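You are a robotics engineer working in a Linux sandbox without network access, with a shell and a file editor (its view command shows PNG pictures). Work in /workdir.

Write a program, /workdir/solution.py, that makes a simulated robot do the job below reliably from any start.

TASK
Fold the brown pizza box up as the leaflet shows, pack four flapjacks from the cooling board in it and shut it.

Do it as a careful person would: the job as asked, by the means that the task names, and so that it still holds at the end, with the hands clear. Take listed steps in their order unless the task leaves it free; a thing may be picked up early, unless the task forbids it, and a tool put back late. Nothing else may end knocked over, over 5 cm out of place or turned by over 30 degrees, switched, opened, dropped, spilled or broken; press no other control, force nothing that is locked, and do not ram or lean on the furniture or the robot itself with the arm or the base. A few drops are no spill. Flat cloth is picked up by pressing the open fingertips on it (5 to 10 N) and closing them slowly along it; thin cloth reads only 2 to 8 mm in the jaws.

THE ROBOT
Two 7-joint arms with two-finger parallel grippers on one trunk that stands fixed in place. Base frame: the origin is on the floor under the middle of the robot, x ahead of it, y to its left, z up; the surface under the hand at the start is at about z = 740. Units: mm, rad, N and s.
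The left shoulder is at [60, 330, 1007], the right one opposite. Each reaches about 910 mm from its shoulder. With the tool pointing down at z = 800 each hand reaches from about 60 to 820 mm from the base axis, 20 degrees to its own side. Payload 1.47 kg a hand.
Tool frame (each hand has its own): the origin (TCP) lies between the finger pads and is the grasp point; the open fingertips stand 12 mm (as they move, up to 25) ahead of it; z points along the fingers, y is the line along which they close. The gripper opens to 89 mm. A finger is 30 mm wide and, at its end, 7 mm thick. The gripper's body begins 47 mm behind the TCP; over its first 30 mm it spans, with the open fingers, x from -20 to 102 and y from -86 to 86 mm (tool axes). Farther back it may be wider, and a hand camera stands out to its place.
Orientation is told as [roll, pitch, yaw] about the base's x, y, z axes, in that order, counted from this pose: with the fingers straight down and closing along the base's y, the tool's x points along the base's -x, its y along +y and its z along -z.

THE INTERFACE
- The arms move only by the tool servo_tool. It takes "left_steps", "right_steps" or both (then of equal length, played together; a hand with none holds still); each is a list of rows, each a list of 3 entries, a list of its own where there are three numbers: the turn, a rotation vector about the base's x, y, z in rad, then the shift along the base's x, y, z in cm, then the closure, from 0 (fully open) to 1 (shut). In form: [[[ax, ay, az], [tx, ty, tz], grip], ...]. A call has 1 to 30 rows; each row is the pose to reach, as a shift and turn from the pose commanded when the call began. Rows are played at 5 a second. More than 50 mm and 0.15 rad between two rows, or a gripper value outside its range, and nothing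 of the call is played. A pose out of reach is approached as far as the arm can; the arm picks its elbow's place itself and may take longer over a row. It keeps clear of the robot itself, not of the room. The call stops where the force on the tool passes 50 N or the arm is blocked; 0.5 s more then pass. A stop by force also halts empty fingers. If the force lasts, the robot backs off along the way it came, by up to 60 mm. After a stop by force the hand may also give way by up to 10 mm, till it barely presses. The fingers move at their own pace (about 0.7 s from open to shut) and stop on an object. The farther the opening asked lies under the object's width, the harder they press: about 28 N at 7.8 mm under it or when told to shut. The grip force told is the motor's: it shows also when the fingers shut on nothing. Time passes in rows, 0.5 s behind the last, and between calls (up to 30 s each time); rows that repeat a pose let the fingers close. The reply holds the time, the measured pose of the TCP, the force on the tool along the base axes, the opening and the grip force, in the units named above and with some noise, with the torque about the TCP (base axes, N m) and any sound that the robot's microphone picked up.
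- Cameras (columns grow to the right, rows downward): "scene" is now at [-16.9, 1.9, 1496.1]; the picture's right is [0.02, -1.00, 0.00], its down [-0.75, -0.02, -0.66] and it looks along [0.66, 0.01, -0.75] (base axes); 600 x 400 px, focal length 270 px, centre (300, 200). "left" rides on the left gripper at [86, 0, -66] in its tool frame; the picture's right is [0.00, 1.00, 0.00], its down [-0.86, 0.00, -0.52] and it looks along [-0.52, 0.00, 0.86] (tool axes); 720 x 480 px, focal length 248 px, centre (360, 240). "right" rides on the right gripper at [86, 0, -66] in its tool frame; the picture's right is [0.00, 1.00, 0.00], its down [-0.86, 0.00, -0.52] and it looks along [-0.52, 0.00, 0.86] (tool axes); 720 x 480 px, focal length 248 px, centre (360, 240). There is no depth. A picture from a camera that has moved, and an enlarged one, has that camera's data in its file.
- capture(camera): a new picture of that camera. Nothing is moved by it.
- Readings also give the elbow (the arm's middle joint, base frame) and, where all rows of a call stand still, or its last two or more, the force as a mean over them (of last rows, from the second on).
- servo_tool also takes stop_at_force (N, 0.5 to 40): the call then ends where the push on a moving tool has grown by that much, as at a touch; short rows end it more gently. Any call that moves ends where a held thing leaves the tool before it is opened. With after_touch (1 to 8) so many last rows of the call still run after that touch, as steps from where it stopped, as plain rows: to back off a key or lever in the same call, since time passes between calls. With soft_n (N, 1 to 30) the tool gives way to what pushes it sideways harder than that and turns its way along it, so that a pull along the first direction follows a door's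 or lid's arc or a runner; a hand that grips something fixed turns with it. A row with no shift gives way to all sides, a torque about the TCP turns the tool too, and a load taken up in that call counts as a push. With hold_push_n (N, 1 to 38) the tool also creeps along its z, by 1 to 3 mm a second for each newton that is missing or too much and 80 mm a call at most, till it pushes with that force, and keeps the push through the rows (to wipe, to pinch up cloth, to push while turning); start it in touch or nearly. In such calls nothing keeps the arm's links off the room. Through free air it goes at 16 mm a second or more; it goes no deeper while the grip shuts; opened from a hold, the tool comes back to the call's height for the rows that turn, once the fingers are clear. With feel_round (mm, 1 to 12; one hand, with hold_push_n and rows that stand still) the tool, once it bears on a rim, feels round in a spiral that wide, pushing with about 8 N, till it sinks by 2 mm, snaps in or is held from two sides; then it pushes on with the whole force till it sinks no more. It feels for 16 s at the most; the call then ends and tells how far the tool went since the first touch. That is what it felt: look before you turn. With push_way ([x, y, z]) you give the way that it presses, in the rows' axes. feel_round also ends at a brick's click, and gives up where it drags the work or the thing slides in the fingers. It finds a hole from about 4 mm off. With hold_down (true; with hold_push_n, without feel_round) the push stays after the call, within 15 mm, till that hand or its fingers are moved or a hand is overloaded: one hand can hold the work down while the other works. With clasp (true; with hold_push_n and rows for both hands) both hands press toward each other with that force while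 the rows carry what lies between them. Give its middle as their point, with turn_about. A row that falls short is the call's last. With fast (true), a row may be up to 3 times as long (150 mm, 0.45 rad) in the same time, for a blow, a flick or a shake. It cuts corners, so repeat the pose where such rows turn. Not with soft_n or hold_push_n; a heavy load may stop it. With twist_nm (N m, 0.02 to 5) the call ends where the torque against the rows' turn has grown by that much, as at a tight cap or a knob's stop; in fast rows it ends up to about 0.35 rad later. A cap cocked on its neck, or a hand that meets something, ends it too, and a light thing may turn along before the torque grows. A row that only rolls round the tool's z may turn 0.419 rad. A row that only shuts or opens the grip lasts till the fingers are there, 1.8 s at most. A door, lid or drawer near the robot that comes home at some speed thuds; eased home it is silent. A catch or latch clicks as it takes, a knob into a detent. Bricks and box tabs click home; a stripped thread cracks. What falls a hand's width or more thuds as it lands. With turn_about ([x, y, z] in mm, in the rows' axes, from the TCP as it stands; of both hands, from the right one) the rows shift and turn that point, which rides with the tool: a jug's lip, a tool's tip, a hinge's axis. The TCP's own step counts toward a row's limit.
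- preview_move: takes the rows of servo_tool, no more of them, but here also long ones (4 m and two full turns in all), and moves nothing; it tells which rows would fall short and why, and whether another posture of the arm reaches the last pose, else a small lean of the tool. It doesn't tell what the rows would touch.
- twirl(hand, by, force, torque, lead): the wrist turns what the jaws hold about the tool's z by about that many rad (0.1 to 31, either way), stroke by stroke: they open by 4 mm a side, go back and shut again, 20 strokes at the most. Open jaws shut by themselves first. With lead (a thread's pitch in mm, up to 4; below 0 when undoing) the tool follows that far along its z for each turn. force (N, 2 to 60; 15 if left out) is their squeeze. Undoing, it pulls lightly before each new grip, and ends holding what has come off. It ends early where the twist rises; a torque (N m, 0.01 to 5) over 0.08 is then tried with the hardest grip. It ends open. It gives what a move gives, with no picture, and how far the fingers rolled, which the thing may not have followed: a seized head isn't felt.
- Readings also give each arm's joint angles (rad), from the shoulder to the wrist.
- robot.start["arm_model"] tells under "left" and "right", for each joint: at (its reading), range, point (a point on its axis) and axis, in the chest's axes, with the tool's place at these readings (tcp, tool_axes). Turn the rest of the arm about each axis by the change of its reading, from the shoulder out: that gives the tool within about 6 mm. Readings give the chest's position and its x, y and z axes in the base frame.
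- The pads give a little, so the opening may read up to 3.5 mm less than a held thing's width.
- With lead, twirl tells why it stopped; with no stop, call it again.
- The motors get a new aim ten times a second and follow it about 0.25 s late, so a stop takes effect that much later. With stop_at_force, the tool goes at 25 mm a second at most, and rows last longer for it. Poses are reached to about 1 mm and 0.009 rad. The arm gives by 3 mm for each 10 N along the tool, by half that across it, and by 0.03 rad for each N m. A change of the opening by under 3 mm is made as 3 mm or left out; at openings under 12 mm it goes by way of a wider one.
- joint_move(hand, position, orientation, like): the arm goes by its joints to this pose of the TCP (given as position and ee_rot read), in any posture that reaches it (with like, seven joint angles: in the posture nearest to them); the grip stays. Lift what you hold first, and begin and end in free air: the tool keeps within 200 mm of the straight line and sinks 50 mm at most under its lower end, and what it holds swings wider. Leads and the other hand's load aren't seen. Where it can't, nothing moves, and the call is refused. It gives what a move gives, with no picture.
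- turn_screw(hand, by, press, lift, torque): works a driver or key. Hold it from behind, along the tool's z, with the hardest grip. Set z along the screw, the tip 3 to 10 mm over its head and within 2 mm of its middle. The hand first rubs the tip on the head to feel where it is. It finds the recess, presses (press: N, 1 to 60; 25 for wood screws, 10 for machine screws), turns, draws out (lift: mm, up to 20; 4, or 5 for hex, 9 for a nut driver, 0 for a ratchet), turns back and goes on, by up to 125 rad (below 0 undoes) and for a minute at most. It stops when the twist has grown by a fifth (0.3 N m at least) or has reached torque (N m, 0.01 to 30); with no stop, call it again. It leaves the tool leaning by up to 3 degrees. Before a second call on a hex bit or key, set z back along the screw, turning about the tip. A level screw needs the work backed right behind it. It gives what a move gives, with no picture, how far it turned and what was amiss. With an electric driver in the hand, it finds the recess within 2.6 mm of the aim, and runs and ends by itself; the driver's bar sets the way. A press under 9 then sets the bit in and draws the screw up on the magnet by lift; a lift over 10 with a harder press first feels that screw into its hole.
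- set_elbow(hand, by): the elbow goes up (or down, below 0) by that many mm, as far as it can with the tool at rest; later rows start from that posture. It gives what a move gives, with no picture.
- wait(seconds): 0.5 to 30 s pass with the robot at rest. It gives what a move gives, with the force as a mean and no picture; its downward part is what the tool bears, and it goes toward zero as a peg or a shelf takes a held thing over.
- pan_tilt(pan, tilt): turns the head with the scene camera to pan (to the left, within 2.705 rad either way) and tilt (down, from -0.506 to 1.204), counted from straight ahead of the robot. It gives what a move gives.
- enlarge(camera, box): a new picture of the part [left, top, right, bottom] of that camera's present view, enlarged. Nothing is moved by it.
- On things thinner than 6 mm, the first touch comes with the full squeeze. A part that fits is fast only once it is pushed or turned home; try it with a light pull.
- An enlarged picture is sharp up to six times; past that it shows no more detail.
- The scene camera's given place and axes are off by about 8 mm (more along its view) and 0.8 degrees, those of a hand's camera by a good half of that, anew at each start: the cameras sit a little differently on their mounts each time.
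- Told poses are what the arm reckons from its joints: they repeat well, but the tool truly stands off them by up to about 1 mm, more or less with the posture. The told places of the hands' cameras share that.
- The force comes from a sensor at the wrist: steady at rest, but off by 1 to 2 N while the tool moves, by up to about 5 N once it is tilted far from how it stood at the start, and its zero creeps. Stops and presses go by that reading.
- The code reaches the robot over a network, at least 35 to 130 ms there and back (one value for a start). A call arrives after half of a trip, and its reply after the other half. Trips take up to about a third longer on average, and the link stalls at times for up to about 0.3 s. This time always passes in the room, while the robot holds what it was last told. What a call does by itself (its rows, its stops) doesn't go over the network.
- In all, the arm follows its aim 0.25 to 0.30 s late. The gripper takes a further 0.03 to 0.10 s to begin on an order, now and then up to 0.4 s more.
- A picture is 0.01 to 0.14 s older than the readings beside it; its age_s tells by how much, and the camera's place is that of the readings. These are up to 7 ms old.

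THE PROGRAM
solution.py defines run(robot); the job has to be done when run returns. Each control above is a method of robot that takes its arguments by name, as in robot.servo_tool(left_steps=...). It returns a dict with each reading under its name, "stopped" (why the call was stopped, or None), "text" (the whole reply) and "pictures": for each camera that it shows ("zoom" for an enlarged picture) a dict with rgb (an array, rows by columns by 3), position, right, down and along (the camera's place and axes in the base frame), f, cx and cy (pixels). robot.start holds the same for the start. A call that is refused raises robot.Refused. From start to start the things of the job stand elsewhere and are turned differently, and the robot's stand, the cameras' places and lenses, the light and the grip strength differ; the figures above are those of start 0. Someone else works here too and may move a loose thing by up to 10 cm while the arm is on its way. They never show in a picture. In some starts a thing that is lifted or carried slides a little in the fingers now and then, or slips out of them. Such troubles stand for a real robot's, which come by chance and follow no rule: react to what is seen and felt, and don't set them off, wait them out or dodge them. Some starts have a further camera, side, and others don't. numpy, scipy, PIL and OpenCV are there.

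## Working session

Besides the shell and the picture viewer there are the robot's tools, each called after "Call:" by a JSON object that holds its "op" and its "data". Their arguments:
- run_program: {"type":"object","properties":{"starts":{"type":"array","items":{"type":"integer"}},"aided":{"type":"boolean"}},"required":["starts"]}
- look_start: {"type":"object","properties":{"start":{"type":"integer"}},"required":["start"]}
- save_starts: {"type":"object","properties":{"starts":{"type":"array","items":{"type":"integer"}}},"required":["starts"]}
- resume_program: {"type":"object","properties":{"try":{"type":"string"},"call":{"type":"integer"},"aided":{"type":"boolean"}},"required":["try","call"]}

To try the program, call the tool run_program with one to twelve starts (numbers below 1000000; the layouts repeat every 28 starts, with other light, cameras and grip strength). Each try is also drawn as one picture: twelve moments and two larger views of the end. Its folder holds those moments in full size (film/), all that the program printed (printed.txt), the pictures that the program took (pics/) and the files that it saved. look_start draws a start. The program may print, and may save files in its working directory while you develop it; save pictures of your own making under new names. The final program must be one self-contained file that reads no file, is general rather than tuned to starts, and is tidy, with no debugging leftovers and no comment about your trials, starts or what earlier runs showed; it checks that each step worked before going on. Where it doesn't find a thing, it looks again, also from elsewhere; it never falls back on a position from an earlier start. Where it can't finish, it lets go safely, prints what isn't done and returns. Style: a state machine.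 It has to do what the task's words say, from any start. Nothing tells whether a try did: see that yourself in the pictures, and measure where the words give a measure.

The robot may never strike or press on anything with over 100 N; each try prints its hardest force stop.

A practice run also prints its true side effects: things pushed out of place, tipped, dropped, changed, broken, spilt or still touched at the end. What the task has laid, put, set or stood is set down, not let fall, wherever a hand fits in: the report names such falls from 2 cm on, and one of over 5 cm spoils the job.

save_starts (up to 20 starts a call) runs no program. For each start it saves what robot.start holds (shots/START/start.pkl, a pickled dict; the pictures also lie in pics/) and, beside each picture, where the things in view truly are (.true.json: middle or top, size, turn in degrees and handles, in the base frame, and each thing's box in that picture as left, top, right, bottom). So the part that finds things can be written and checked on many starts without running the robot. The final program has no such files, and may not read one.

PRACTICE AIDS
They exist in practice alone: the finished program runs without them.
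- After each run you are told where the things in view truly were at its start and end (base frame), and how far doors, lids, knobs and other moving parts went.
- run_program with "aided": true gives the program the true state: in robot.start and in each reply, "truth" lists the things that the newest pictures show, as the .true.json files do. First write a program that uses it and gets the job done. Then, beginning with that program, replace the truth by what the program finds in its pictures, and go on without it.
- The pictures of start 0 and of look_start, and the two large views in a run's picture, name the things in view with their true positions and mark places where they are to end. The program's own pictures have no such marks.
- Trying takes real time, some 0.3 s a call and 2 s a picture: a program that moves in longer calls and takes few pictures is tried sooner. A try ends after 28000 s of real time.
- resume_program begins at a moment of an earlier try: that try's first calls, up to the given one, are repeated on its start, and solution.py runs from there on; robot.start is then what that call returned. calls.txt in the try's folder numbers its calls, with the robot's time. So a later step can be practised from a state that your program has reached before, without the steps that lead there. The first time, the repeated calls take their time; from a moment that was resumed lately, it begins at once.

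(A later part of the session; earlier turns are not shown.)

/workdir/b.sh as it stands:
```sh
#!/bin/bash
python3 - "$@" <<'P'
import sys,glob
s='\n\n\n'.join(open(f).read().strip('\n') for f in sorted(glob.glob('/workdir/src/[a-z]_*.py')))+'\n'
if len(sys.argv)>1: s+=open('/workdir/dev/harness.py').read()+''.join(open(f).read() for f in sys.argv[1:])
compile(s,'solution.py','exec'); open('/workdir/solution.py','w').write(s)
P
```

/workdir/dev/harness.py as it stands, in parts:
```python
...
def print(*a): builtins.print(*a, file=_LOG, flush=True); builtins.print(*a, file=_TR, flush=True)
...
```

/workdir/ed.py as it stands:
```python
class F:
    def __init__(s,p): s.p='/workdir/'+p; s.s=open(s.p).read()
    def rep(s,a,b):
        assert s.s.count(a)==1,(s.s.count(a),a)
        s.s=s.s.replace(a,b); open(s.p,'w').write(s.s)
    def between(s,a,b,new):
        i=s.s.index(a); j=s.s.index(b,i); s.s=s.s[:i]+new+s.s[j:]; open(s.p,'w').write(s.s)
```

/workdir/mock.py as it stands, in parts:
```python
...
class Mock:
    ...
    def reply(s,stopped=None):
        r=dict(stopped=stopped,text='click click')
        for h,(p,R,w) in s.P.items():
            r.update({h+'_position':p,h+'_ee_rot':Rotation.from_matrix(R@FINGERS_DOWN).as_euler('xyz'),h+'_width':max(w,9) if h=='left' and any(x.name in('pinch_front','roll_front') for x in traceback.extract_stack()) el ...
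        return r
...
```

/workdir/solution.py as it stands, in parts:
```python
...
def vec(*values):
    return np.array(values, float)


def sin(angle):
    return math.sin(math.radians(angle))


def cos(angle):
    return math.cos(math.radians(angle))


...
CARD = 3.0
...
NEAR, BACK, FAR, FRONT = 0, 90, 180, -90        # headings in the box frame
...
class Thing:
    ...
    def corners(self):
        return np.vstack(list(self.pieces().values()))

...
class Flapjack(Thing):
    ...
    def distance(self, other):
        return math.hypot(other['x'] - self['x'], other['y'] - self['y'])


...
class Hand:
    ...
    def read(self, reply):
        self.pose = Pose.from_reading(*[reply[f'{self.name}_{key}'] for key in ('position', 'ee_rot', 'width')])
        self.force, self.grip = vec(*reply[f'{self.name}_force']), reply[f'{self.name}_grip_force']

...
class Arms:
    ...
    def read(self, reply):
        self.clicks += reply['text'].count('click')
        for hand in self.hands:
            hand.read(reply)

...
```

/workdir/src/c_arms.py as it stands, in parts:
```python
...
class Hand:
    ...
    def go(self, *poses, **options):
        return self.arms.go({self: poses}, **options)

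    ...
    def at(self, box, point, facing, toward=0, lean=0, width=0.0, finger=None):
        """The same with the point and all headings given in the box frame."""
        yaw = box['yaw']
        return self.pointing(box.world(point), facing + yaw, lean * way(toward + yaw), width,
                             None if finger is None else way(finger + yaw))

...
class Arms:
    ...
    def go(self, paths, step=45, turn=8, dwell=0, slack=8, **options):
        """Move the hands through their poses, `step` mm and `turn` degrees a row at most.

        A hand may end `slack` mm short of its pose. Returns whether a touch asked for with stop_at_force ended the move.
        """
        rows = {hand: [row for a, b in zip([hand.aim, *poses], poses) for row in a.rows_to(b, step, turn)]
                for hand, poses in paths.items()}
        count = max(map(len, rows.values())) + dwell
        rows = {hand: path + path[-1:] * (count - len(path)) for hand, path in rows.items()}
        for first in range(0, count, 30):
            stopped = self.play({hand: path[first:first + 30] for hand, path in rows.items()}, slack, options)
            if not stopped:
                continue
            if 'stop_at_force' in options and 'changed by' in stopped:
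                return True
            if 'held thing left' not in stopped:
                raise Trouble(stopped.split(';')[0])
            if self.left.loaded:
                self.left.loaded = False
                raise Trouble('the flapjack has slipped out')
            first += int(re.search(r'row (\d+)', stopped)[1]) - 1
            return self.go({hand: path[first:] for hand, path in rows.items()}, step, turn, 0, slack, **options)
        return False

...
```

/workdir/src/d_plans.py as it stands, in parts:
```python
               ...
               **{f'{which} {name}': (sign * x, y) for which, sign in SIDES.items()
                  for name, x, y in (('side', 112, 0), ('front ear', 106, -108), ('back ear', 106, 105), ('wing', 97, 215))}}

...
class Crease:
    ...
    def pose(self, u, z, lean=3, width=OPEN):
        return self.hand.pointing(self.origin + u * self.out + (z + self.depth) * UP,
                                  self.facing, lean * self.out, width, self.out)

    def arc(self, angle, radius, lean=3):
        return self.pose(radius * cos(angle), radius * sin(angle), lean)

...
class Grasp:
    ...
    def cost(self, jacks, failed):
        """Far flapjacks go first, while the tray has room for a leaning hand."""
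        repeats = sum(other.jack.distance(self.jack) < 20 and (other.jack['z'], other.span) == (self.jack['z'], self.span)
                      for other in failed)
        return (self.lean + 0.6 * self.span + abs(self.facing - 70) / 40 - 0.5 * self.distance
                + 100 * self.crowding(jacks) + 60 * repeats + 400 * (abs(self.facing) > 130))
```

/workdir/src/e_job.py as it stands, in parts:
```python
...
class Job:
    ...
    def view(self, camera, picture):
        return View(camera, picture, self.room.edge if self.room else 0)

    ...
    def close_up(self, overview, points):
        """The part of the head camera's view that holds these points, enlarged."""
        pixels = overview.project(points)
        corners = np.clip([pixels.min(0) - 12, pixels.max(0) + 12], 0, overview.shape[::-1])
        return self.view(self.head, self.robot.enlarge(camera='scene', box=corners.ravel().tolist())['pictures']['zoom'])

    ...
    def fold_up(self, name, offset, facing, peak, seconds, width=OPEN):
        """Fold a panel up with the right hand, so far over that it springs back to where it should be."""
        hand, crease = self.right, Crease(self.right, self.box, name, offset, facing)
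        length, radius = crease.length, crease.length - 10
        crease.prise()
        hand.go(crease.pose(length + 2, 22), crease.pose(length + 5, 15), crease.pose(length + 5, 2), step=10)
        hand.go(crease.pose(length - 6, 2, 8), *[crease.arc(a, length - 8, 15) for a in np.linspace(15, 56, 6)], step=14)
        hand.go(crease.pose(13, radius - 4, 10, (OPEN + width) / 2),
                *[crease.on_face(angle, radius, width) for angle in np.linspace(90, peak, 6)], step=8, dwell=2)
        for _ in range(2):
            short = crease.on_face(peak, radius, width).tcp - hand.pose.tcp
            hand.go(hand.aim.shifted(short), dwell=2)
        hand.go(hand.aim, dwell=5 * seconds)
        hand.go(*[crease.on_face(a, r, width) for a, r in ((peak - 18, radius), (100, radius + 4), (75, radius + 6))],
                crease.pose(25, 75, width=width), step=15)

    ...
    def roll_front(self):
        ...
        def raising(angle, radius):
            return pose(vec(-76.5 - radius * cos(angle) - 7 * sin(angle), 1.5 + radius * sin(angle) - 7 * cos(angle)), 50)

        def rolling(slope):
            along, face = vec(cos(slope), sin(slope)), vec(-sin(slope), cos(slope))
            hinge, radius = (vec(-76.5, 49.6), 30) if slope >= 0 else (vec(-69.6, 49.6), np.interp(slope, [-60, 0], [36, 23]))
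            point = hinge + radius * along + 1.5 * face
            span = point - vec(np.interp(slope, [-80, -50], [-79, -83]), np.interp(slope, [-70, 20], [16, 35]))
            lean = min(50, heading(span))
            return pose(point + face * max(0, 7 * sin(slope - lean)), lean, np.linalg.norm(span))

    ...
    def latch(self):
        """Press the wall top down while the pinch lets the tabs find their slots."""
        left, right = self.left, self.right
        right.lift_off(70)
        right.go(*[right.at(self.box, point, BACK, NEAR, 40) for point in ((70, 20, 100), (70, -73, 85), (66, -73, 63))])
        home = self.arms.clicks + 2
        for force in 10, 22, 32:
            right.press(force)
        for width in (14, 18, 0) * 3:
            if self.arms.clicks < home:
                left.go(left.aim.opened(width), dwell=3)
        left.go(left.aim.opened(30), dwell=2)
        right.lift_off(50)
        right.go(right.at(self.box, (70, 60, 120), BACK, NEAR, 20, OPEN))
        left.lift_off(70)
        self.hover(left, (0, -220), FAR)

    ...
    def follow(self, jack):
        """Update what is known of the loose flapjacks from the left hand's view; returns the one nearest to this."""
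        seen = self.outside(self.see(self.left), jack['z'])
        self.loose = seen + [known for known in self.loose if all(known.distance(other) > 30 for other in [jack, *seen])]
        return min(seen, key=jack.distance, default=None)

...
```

```bash
cd /workdir && for r in runs/072_*; do echo $r $(grep lim $r/trace.txt | python3 -c "
import sys,re,collections
d=collections.defaultdict(lambda:9)
for l in sys.stdin:
    w=l.split()[2].replace('staged/','')
    for m in re.finditer(r'lim(\w\d):(-?[\d.]+)',l):
        k=(w.split('/')[-1] if '/' in w else w,m[1]); d[k]=min(d[k],float(m[2]))
print(' '.join('%s.%s=%.2f'%(k[0],k[1],v) for k,v in d.items() if v<0.06))"); done
```

```text
runs/072_start1
runs/072_start14 latch.r7=-0.01 press.r7=-0.03 lift_off.r7=-0.00 put.l7=0.02 draw_back.l7=0.02
runs/072_start18
runs/072_start27 put.l7=0.01 draw_back.l7=0.01
runs/072_start3
runs/072_start32 slide.l7=0.04
runs/072_start38
runs/072_start43 approach.l7=-0.01 take.l7=-0.01 grip_gently.l7=0.01
runs/072_start44
runs/072_start48 put.l7=0.03 draw_back.l7=0.04
runs/072_start54 latch.r7=-0.00 press.r7=-0.02 lift_off.r7=0.02
runs/072_start7 latch.r5=-0.01 park.r5=-0.01 put.l7=0.05
```

```bash
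cd /workdir && grep -n "fold_front" runs/072_start48/trace.txt | cut -c1-175 | sed 's/staged\///; s/fold_front\///' | head -50; grep -A8 "While rolling" runs/072_start48/log.txt | cut -c1-170
```

```text
134:== fold_front 154 t=250
135:  155 t=253 hover L* [  -0.1 -140.3  130. ] w88.8 g0 F [-0.3  0.6  0.2] R  [-2.8 31.1 10. ] w52.8 g8 F [ 2.  -1.  30.4]
136:#156 t=253 fold_front:locate (513 -181 178.7) err (-2.5 0.5 -0.3) tilt 0
139:  159 t=259 raise_front/lean_on_edge L* [  -1.3 -130.7    3.7] w88.8 g1 F [-0.1 -2.8  0.3] R  [-2.7 31.6 10. ] w52.8 g8 F [ 2.  -1.  30.4]
140:  160 t=262 raise_front L* [  -1.2 -130.3    2.3] w88.8 g1 F [-0.9 -4.2  1. ] R  [-2.7 31.8 10. ] w52.8 g9 F [ 2.  -0.6 30.4]
141:  161 t=267 raise_front L* [ -0.7 -67.9 112.3] w88.8 g1 F [ 0.1 -0.9  0. ] R  [-2.7 31.7  9.9] w52.8 g8 F [ 2.  -0.9 30.5]
142:  162 t=268 raise_front L* [  -0.4 -150.7   92.8] w88.8 g0 F [-0.3  0.5  0.2] R  [-2.7 31.7  9.9] w52.8 g8 F [ 2.3 -0.2 30.7]
144:  164 t=270 roll_front L* [  -1.  -159.1   23.3] w0.0 g23 F [-0.2  0.4  0.5] R  [-2.8 31.6  9.9] w52.8 g8 F [ 1.9 -0.7 30.8]
145:  165 t=273 roll_front L* [ -1.  -84.4  79.3] w0.0 g22 F [-0.8 -1.3  0.1] R  [-2.8 31.7  9.9] w52.8 g8 F [ 2.1 -1.2 30.6]
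146:  166 t=276 roll_front L* [ -0.5 -72.4  56.8] w45.6 g1 F [ 0.5 -2.8  4. ] R  [-2.8 31.7  9.9] w52.8 g8 F [ 2.1 -0.8 30.6]
147:  167 t=281 roll_front L* [ -0.5 -65.4  21.6] w22.0 g14 F [-0.9  2.6  7. ] R  [-2.8 31.7  9.9] w52.8 g8 F [ 1.9 -1.  30.5]
148:  168 t=283 roll_front L* [ -0.6 -68.   22. ] w17.2 g26 F [-0.7  3.9  7.8] R  [-2.8 31.7  9.9] w52.8 g9 F [ 2.  -1.  30.4]
149:  169 t=286 roll_front L* [ -0.6 -68.4  22. ] w16.4 g24 F [-3.5  8.1 -1.5] R  [-2.8 31.5  9.9] w52.8 g8 F [ 2.1 -1.4 30.6]
150:  170 t=287 roll_front L* [ -0.2 -69.5  22.5] w14.4 g18 F [-2.7  6.9 -4.2] R  [-2.8 31.3  9.9] w52.8 g8 F [ 2.  -1.6 30.6]
200:== fold_front: 224 t=375
201:  225 t=378 hover L* [   0.  -140.3  130.4] w88.8 g0 F [-0.6  0.2  0. ] R  [135.9 394.1 297.6] w88.8 g0 F [-0.1 -1.   0.2]
202:  226 t=381 hold_down L  [   0.  -140.5  130.4] w88.8 g0 F [-0.6  0.5 -0.4] R* [-0.1 29.5 74.5] w50.0 g0 F [-0.5 -0.9 -0.2]
204:  229 t=383 hold_down L  [  -4.3 -140.   130.4] w88.8 g0 F [-0.5  0.1  0. ] R* [-0.3 28.9 13.5] w50.0 g0 F [-0.2 -1.2 -0.2]
207:#232 t=387 fold_front:locate (507 -75 179.8) err (-4.9 1.2 -0.2) tilt 0 nside 83/89 fside 83/87 wtop 45/51 iwall 67/62
208:  233 t=390 roll_front L* [   0.3 -135.6   55.4] w45.6 g0 F [-0.3 -0.   0.3] R  [-3.5 30.4 10.1] w52.4 g7 F [ 2.2 -0.6 29.1]
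209:  234 t=392 roll_front L* [ -0.  -71.5  55.1] w46.0 g0 F [-0.4 -1.2  0.4] R  [-3.5 30.4 10.1] w52.4 g7 F [ 2.3 -0.6 29.1]
210:  235 t=398 roll_front L* [  0.3 -70.3  15.9] w18.0 g1 F [ 0.2  2.2 -0.6] R  [-3.5 30.3 10. ] w52.4 g8 F [ 2.2 -0.7 28.9]
211:  236 t=400 roll_front L* [  0.3 -71.8  16.2] w9.2 g28 F [-0.9  4.8  0. ] R  [-3.5 29.9 10.1] w52.4 g7 F [ 2.  -1.3 29. ]
212:  237 t=401 latch/lift_off L  [  0.3 -73.2  16.2] w9.2 g27 F [-0.7 -0.2  0.1] R* [ 0.6 33.7 62.2] w54.4 g0 F [-0.8 -1.4 -0.7]
213:  238 t=405 latch L  [  0.2 -73.2  16.2] w9.2 g28 F [-0.4 -0.5  0.2] R* [ 65.8 -72.7  63.3] w0.0 g23 F [ 0.1 -0.8  0.3]
214:  239 t=407 latch/press L  [ -0.1 -73.5  16.2] w9.2 g28 F [-1.5 -0.8  0.1] R* [ 66.  -73.2  55.2] w0.0 g23 F [1.9 0.1 8.4]
215:  240 t=409 latch/press L  [ -0.3 -73.6  16.1] w9.2 g28 F [-2.9 -1.5 -0.2] R* [ 65.8 -73.4  54.5] w0.0 g22 F [ 5.8  3.1 21.8]
216:  241 t=411 latch/press L  [ -0.8 -74.1  16.2] w9.6 g28 F [-2.8 -2.8  0.1] R* [ 65.5 -73.9  54.1] w0.0 g22 F [ 6.8  5.  31. ]
217:  242 t=412 latch L* [ -0.2 -73.3  16.2] w14.4 g1 F [ 0.1 -1.1 -0.3] R  [ 65.  -75.8  52.7] w0.0 g23 F [ 7.   3.1 31.5]
218:   ! 242 latch heard: click, click
219:  243 t=414 latch L* [  0.1 -73.2  17.1] w29.6 g0 F [-0.5 -0.   0. ] R  [ 64.4 -77.   52.7] w0.0 g23 F [ 5.6  1.4 30.4]
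220:  244 t=416 latch/lift_off L  [ -0.3 -73.3  16.8] w29.6 g0 F [-0.6 -0.   0. ] R* [ 65.8 -75.7  87.1] w0.0 g22 F [ 0.4 -0.6  0.3]
221:  245 t=417 latch L  [ -0.3 -73.2  16.8] w29.6 g0 F [-0.8  0.2  0.2] R* [ 69.6  60.1 119.8] w88.8 g0 F [-0.2 -0.6  0.4]
222:  246 t=419 latch/lift_off L* [ -0.6 -73.4  87.7] w35.6 g0 F [-0.6  0.2 -0.2] R  [ 69.4  60.1 120.3] w88.8 g0 F [ 0.  -1.1  0.1]
223:  247 t=421 latch/hover L* [   0.3 -220.2  130. ] w88.8 g0 F [-0.6  0.4 -0.3] R  [ 69.3  59.9 120.3] w88.8 g0 F [ 0.1 -0.8 -0.2]
224:  248 t=422 hover L  [   0.1 -220.   130. ] w88.8 g0 F [-0.5  0.2  0. ] R* [ -0.2  20.1 130.1] w88.8 g0 F [ 0.4 -0.4 -0.3]
225:#249 t=422 fold_front:locate (514 -69 179.7) err (1.4 3.8 -0.3) tilt 0 nbear 92/88 iwall 90/87
While rolling the front wall over: the inner wall does not roll over.
== recover 171 t=288
#187 t=319 recover:review (513 -179 179.0) err (-2.9 1.2 -0.0) tilt 0 wtop 32/70 iwall 49/109 nside 83/90 fside 83/89 nfear 84/90
== align: 188 t=323
#191 t=328 slide:locate (513 -178 179.9) err (-3.4 1.5 0.9) tilt 0 wtop 32/70 iwall 49/109 nfear 84/90 nside 83/90 fside 83/89
#198 t=335   leg to 179 [48 49]/[66 80] (511 -138 179.0) err (-0.3 3.5 -0.0) tilt 0 iwall 49/84 fwall 90/86 wtop 32/62 nfear 84/89 nside 83/90 fside 83/89
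#201 t=337   leg to 180 [50 51]/[70 84] (512 -90 179.8) err (0.4 3.0 -0.2) tilt 0 iwall 49/86 fwall 90/86 wtop 32/62 nfear 84/89 nside 83/90 fside 83/89
#204 t=339 slide:locate (505 -74 181.1) err (-5.6 1.9 1.1) tilt 0 iwall 49/62 wtop 32/51 fwall 90/51 nside 83/89 fside 83/88
#207 t=341 slide:locate (505 -74 181.1) err (-5.6 1.9 1.1) tilt 0 iwall 49/62 wtop 32/51 fwall 90/51 nside 83/89 fside 83/88
While rolling the front wall over: the box is not where it was.
== recover: 208 t=343
#222 t=370 recover:review (508 -76 179.8) err (-2.9 -0.1 -0.2) tilt 0 iwall 67/62 nside 83/89 wtop 45/51 fside 83/88
== align:: 223 t=374
== fold_front: 224 t=375
#228 t=381 hold_down:locate (509 -76 181.9) err (-2.0 -0.1 1.9) tilt 0 wtop 45/51 iwall 67/62 nside 83/89 fside 83/88
#232 t=387 fold_front:locate (507 -75 179.8) err (-4.9 1.2 -0.2) tilt 0 nside 83/89 fside 83/87 wtop 45/51 iwall 67/62
   ! 242 staged/fold_front/latch heard: click, click
#249 t=422 fold_front:locate (514 -69 179.7) err (1.4 3.8 -0.3) tilt 0 nbear 92/88 iwall 90/87
```

```bash
cd /workdir && awk '/ 17[4-9] t=| 18[0-9] t=| 19[0-9] t=| 20[0-9] t=|While|   !/' runs/072_start7/trace.txt | cut -c1-185 | sed 's/staged\///; s/fold_front\///' | head -40
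```

```text
   ! 167 roll_front stopped in row 17 (left hand): the held thing left the tool; the commanded pose is now the measured one
  174 t=295 latch/press L  [ -0.8 -73.1  20.8] w9.2 g24 F [-1.8  0.6 -0.7] R* [ 66.2 -72.7  54.1] w0.0 g23 F [ 4.6  0.1 21.7]
  175 t=297 latch/press L  [ -0.8 -73.1  20.7] w9.5 g24 F [-2.3  0.9 -1.4] R* [ 66.1 -72.6  53.1] w0.0 g23 F [ 5.8  0.  31. ]
   ! 175 latch/press heard: click, click
  176 t=299 latch L* [ -0.2 -73.   22.4] w30.4 g0 F [ 0.3 -0.5 -0.4] R  [ 66.  -72.3  52.6] w0.0 g22 F [ 5.8  0.5 30.8]
  177 t=300 latch/lift_off L  [ -0.6 -72.9  22. ] w30.4 g0 F [ 0.1 -0.  -0.2] R* [ 66.7 -72.9  90.9] w0.0 g23 F [ 0.5  0.1 -0.6]
  178 t=303 latch L  [ -0.6 -72.6  22.2] w30.4 g0 F [-0.  -0.3 -0.2] R* [ 70.2  55.9 118.4] w88.4 g0 F [ 0.4  0.3 -0.7] limr5:-0.01
   ! 178 latch right hand out of reach, approached as far as the arm can: row 4 (row 4: joint 5 at its end (1 is at the shoulder); short by 6.0 mm and 0.017 rad)
  179 t=305 latch/lift_off L* [ -1.  -72.6  92. ] w35.5 g0 F [-0.1  0.  -0.2] R  [ 70.1  54.8 118.4] w88.4 g0 F [ 0.4 -0.  -0.6]
  180 t=307 latch/hover L* [  -0.3 -219.6  129.8] w88.7 g0 F [ 0.1 -0.3  0.1] R  [ 70.   54.7 118.4] w88.4 g0 F [ 0.5  0.1 -0.4]
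  181 t=309 hover L  [  -0.4 -219.3  129.6] w88.7 g0 F [-0.  -0.1 -0.3] R* [  1.2  14.3 127.9] w88.4 g0 F [ 0.3 -0.2 -0.4]
  184 t=311 staged L  [   2.2 -219.2  129.6] w88.7 g0 F [ 0.   0.1 -0.1] R  [  5.3  14.5 127.8] w88.4 g0 F [ 0.4 -0.4 -0.3]
== align: 184 t=311
  185 t=313 drag/pinch_front/hover L  [   2.2 -219.1  129.6] w88.7 g0 F [ 0.2 -0.2  0.1] R* [  1.5 194.8 197.8] w88.4 g0 F [ 0.3 -0.2 -0.4]
  186 t=316 align/drag/pinch_front L* [  0.1 -73.8 120.4] w88.7 g0 F [-0.2 -0.3 -0.3] R  [  1.4 194.4 197.7] w88.4 g0 F [ 0.5 -0.  -0.5]
  189 t=318 align/drag/pinch_front L* [  0.3 -73.3  30.6] w36.0 g0 F [ 0.   0.2 -0.2] R  [ -0.2 192.1 197.8] w88.4 g0 F [ 0.7  0.2 -0.4]
  190 t=320 align/drag/pinch_front L* [  0.3 -73.5  29.5] w9.5 g28 F [-0.1  0.   0. ] R  [ -0.2 192.  197.8] w88.4 g0 F [ 0.4 -0.  -0.3]
  191 t=322 align/drag/park L  [  0.3 -73.5  29.5] w9.5 g28 F [ 0.3 -0.3 -0.4] R* [148.7 224.  295.1] w88.4 g0 F [ 0.3 -0.  -0.8] limr5:-0.01
While raising the back wall and lid: it found no way there; nothing moved.
  192 t=324 staged L  [  0.3 -73.4  29.6] w9.5 g28 F [ 0.1 -0.5 -0.5] R  [148.3 224.2 295.2] w88.4 g0 F [ 0.3 -0.3 -0.3]
== recover 192 t=324
  193 t=325 recover/clear_hands/let_go L* [  0.3 -73.4  30.2] w31.6 g0 F [-0.1  0.  -0.4] R  [148.2 224.2 295.2] w88.4 g0 F [ 0.3 -0.3 -0.5]
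  194 t=326 clear_hands/let_go/draw_back L* [  0.2 -73.4  75.1] w31.6 g0 F [-0.1 -0.2 -0.3] R  [148.2 224.2 295.2] w88.4 g0 F [ 0.2 -0.2 -0.6]
  195 t=327 recover/clear_hands/park L  [ -0.3 -73.6  75.1] w31.6 g0 F [ 0.   0.  -0.3] R* [147.6 229.6 297.8] w88.4 g0 F [ 0.2  0.1 -0.2] limr5:0.05
  196 t=334 clear_hands/park/take_posture L  [ -0.2 -73.5  75.2] w31.6 g0 F [ 0.2 -0.2 -0.1] R  [147.8 229.4 297.4] w88.4 g0 F [ 0.3 -0.4 -0.3]
  197 t=339 recover/clear_hands/park L* [  80.5 -707.   298.1] w88.7 g0 F [ 0.2 -0.1 -0.2] R  [147.8 229.6 297.5] w88.4 g0 F [ 0.4 -0.2 -0.5]
  198 t=342 clear_hands/park/take_posture L  [  80.4 -707.1  297.6] w88.7 g0 F [-0.  -0.2 -0.2] R  [147.6 229.4 297.5] w88.4 g0 F [ 0.4 -0.2 -0.2]
  201 t=345 recover/review L  [  80.2 -706.7  297.7] w88.7 g0 F [ 0.1  0.2 -0.3] R* [  3.   68.9 229.5] w88.4 g0 F [ 0.3 -0.1 -0.5]
  203 t=347 recover/review L  [  80.1 -706.7  297.7] w88.7 g0 F [0.2 0.2 0. ] R* [148.2 230.  297.1] w88.4 g0 F [ 0.3 -0.1 -0.3]
  204 t=351 recover/review L* [ -5.2 -30.2 232.1] w88.7 g0 F [-0.6 -0.5 -0.1] R  [148.1 229.8 297.1] w88.4 g0 F [ 0.3 -0.2 -0.4]
  206 t=355 recover/review L* [  80.5 -706.7  297.7] w88.7 g0 F [ 0.3 -0.1 -0.1] R  [148.  229.5 297.1] w88.4 g0 F [ 0.5 -0.3 -0.5]
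  207 t=358 staged L  [  83.3 -706.4  297.7] w88.7 g0 F [0.1 0.2 0. ] R  [147.8 230.4 297.1] w88.4 g0 F [ 0.3  0.1 -0.5]
== align:: 207 t=358
  208 t=361 drag/pinch_front/hover L  [  83.2 -706.5  297.5] w88.7 g0 F [ 0.2 -0.1  0.1] R* [  0.  199.7 200.2] w88.4 g0 F [ 0.4 -0.2 -0.3]
  209 t=366 align/drag/pinch_front L* [ -0.2 -73.  118.8] w88.7 g0 F [ 0.2 -0.1 -0.2] R  [  0.3 199.8 200.2] w88.4 g0 F [ 0.5 -0.1 -0.4]
```

```bash
cd /workdir && ./b.sh && wc solution.py && (python3 -m pyflakes solution.py 2>&1 | head; python3 -m pycodestyle --max-line-length=120 solution.py 2>&1 | head -30); awk 'length>120{print FILENAME": "FNR": "length}' src/*.py; python3 - <<'P'
import ast,re,collections
s=open('/workdir/solution.py').read(); t=ast.parse(s)
names=collections.Counter(re.findall(r'[A-Za-z_]\w*',s))
for n in ast.walk(t):
    if isinstance(n,(ast.FunctionDef,ast.ClassDef)) and names[n.name]<2: print('unused def',n.name)
    if isinstance(n,ast.Name) and isinstance(n.ctx,ast.Store) and names[n.id]<2: print('unused name',n.id,n.lineno)
    if isinstance(n,ast.Attribute) and isinstance(n.ctx,ast.Store) and names[n.attr]<2: print('unused attr',n.attr,n.lineno)
    if isinstance(n,ast.alias) and names[n.asname or n.name.split('.')[0]]<2: print('unused import',n.name)
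for f in ast.walk(t):
    if isinstance(f,ast.FunctionDef):
        loads={x.id for x in ast.walk(f) if isinstance(x,ast.Name) and isinstance(x.ctx,ast.Load)}
        for a in f.args.args:
            if a.arg not in loads and a.arg!='self': print('unused arg',f.name,a.arg)
        for x in ast.walk(f):
            if isinstance(x,ast.Name) and isinstance(x.ctx,ast.Store) and x.id not in loads and x.id!='_': print('unused local',f.name,x.id,x.lineno)
P
grep -n "close_up\|brown\b" solution.py | head -0
```

```text
 1620  8997 77818 solution.py
python3.13: No module named pyflakes
python3.13: No module named pycodestyle
src/c_arms.py: 182: 121
src/d_plans.py: 7: 125
src/d_plans.py: 174: 122
src/e_job.py: 94: 121
src/e_job.py: 276: 121
src/e_job.py: 360: 122
src/e_job.py: 364: 126
src/e_job.py: 388: 121
src/e_job.py: 546: 121
unused def __getitem__
```

```bash
cd /workdir && python3 - <<'P'
exec(open('/workdir/ed.py').read())
F('src/c_arms.py').rep("""        A hand may end `slack` mm short of its pose. Returns whether a touch asked for with stop_at_force ended the move.""",
"""        A hand may end `slack` mm short of its pose. Returns whether the move ended at a touch (see stop_at_force).""")
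F('src/d_plans.py').rep("""                  for name, x, y in (('side', 112, 0), ('front ear', 106, -108), ('back ear', 106, 105), ('wing', 97, 215))}}""",
"""                  for name, x, y in (('side', 112, 0), ('wing', 97, 215),
                                     ('front ear', 106, -108), ('back ear', 106, 105))}}""")
F('src/d_plans.py').rep("""        repeats = sum(other.jack.distance(self.jack) < 20 and (other.jack['z'], other.span) == (self.jack['z'], self.span)
                      for other in failed)""",
"""        repeats = sum(other.jack.distance(self.jack) < 20 and other.jack['z'] == self.jack['z']
                      and other.span == self.span for other in failed)""")
f=F('src/e_job.py')
f.rep("""        return self.view(self.head, self.robot.enlarge(camera='scene', box=corners.ravel().tolist())['pictures']['zoom'])""",
"""        reply = self.robot.enlarge(camera='scene', box=corners.ravel().tolist())
        return self.view(self.head, reply['pictures']['zoom'])""")
f=F('src/e_job.py')
f.rep("""        hand.go(crease.pose(length - 6, 2, 8), *[crease.arc(a, length - 8, 15) for a in np.linspace(15, 56, 6)], step=14)""",
"""        hand.go(crease.pose(length - 6, 2, 8), *[crease.arc(angle, length - 8, 15) for angle in np.linspace(15, 56, 6)],
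                step=14)""")
f=F('src/e_job.py')
f.rep("""            return pose(vec(-76.5 - radius * cos(angle) - 7 * sin(angle), 1.5 + radius * sin(angle) - 7 * cos(angle)), 50)""",
"""            along, face = vec(-cos(angle), sin(angle)), vec(-sin(angle), -cos(angle))
            return pose(vec(-76.5, CARD / 2) + radius * along + 7 * face, 50)""")
f=F('src/e_job.py')
f.rep("""            hinge, radius = (vec(-76.5, 49.6), 30) if slope >= 0 else (vec(-69.6, 49.6), np.interp(slope, [-60, 0], [36, 23]))
            point = hinge + radius * along + 1.5 * face""",
"""            hinge, radius = (-76.5, 30) if slope >= 0 else (-69.6, np.interp(slope, [-60, 0], [36, 23]))
            point = vec(hinge, 49.6) + radius * along + CARD / 2 * face""")
f=F('src/e_job.py')
f.rep("""        right.go(*[right.at(self.box, point, BACK, NEAR, 40) for point in ((70, 20, 100), (70, -73, 85), (66, -73, 63))])""",
"""        way_in = (70, 20, 100), (70, -73, 85), (66, -73, 63)
        right.go(*[right.at(self.box, point, BACK, NEAR, 40) for point in way_in])""")
f=F('src/e_job.py')
f.rep("""        self.loose = seen + [known for known in self.loose if all(known.distance(other) > 30 for other in [jack, *seen])]""",
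"""        unseen = [known for known in self.loose if all(known.distance(other) > 30 for other in [jack, *seen])]
        self.loose = seen + unseen""")
P
awk 'length>120{print FILENAME": "FNR": "length}' src/*.py; diff -r src src_bak5 | grep -c '^[<>]'; python3 mock.py 0 6 2>&1 | tail -5; ./b.sh; tail -3 solution.py
```

```text
28
  put [30 32] 42.0 0 95
  put [-30 -28] 42.0 0 85
  put [ 30 -28] 42.0 0 91
The box is folded, packed and shut.
6 t=589 487.5 -90.0

def run(robot):
    Job(robot).run()
```

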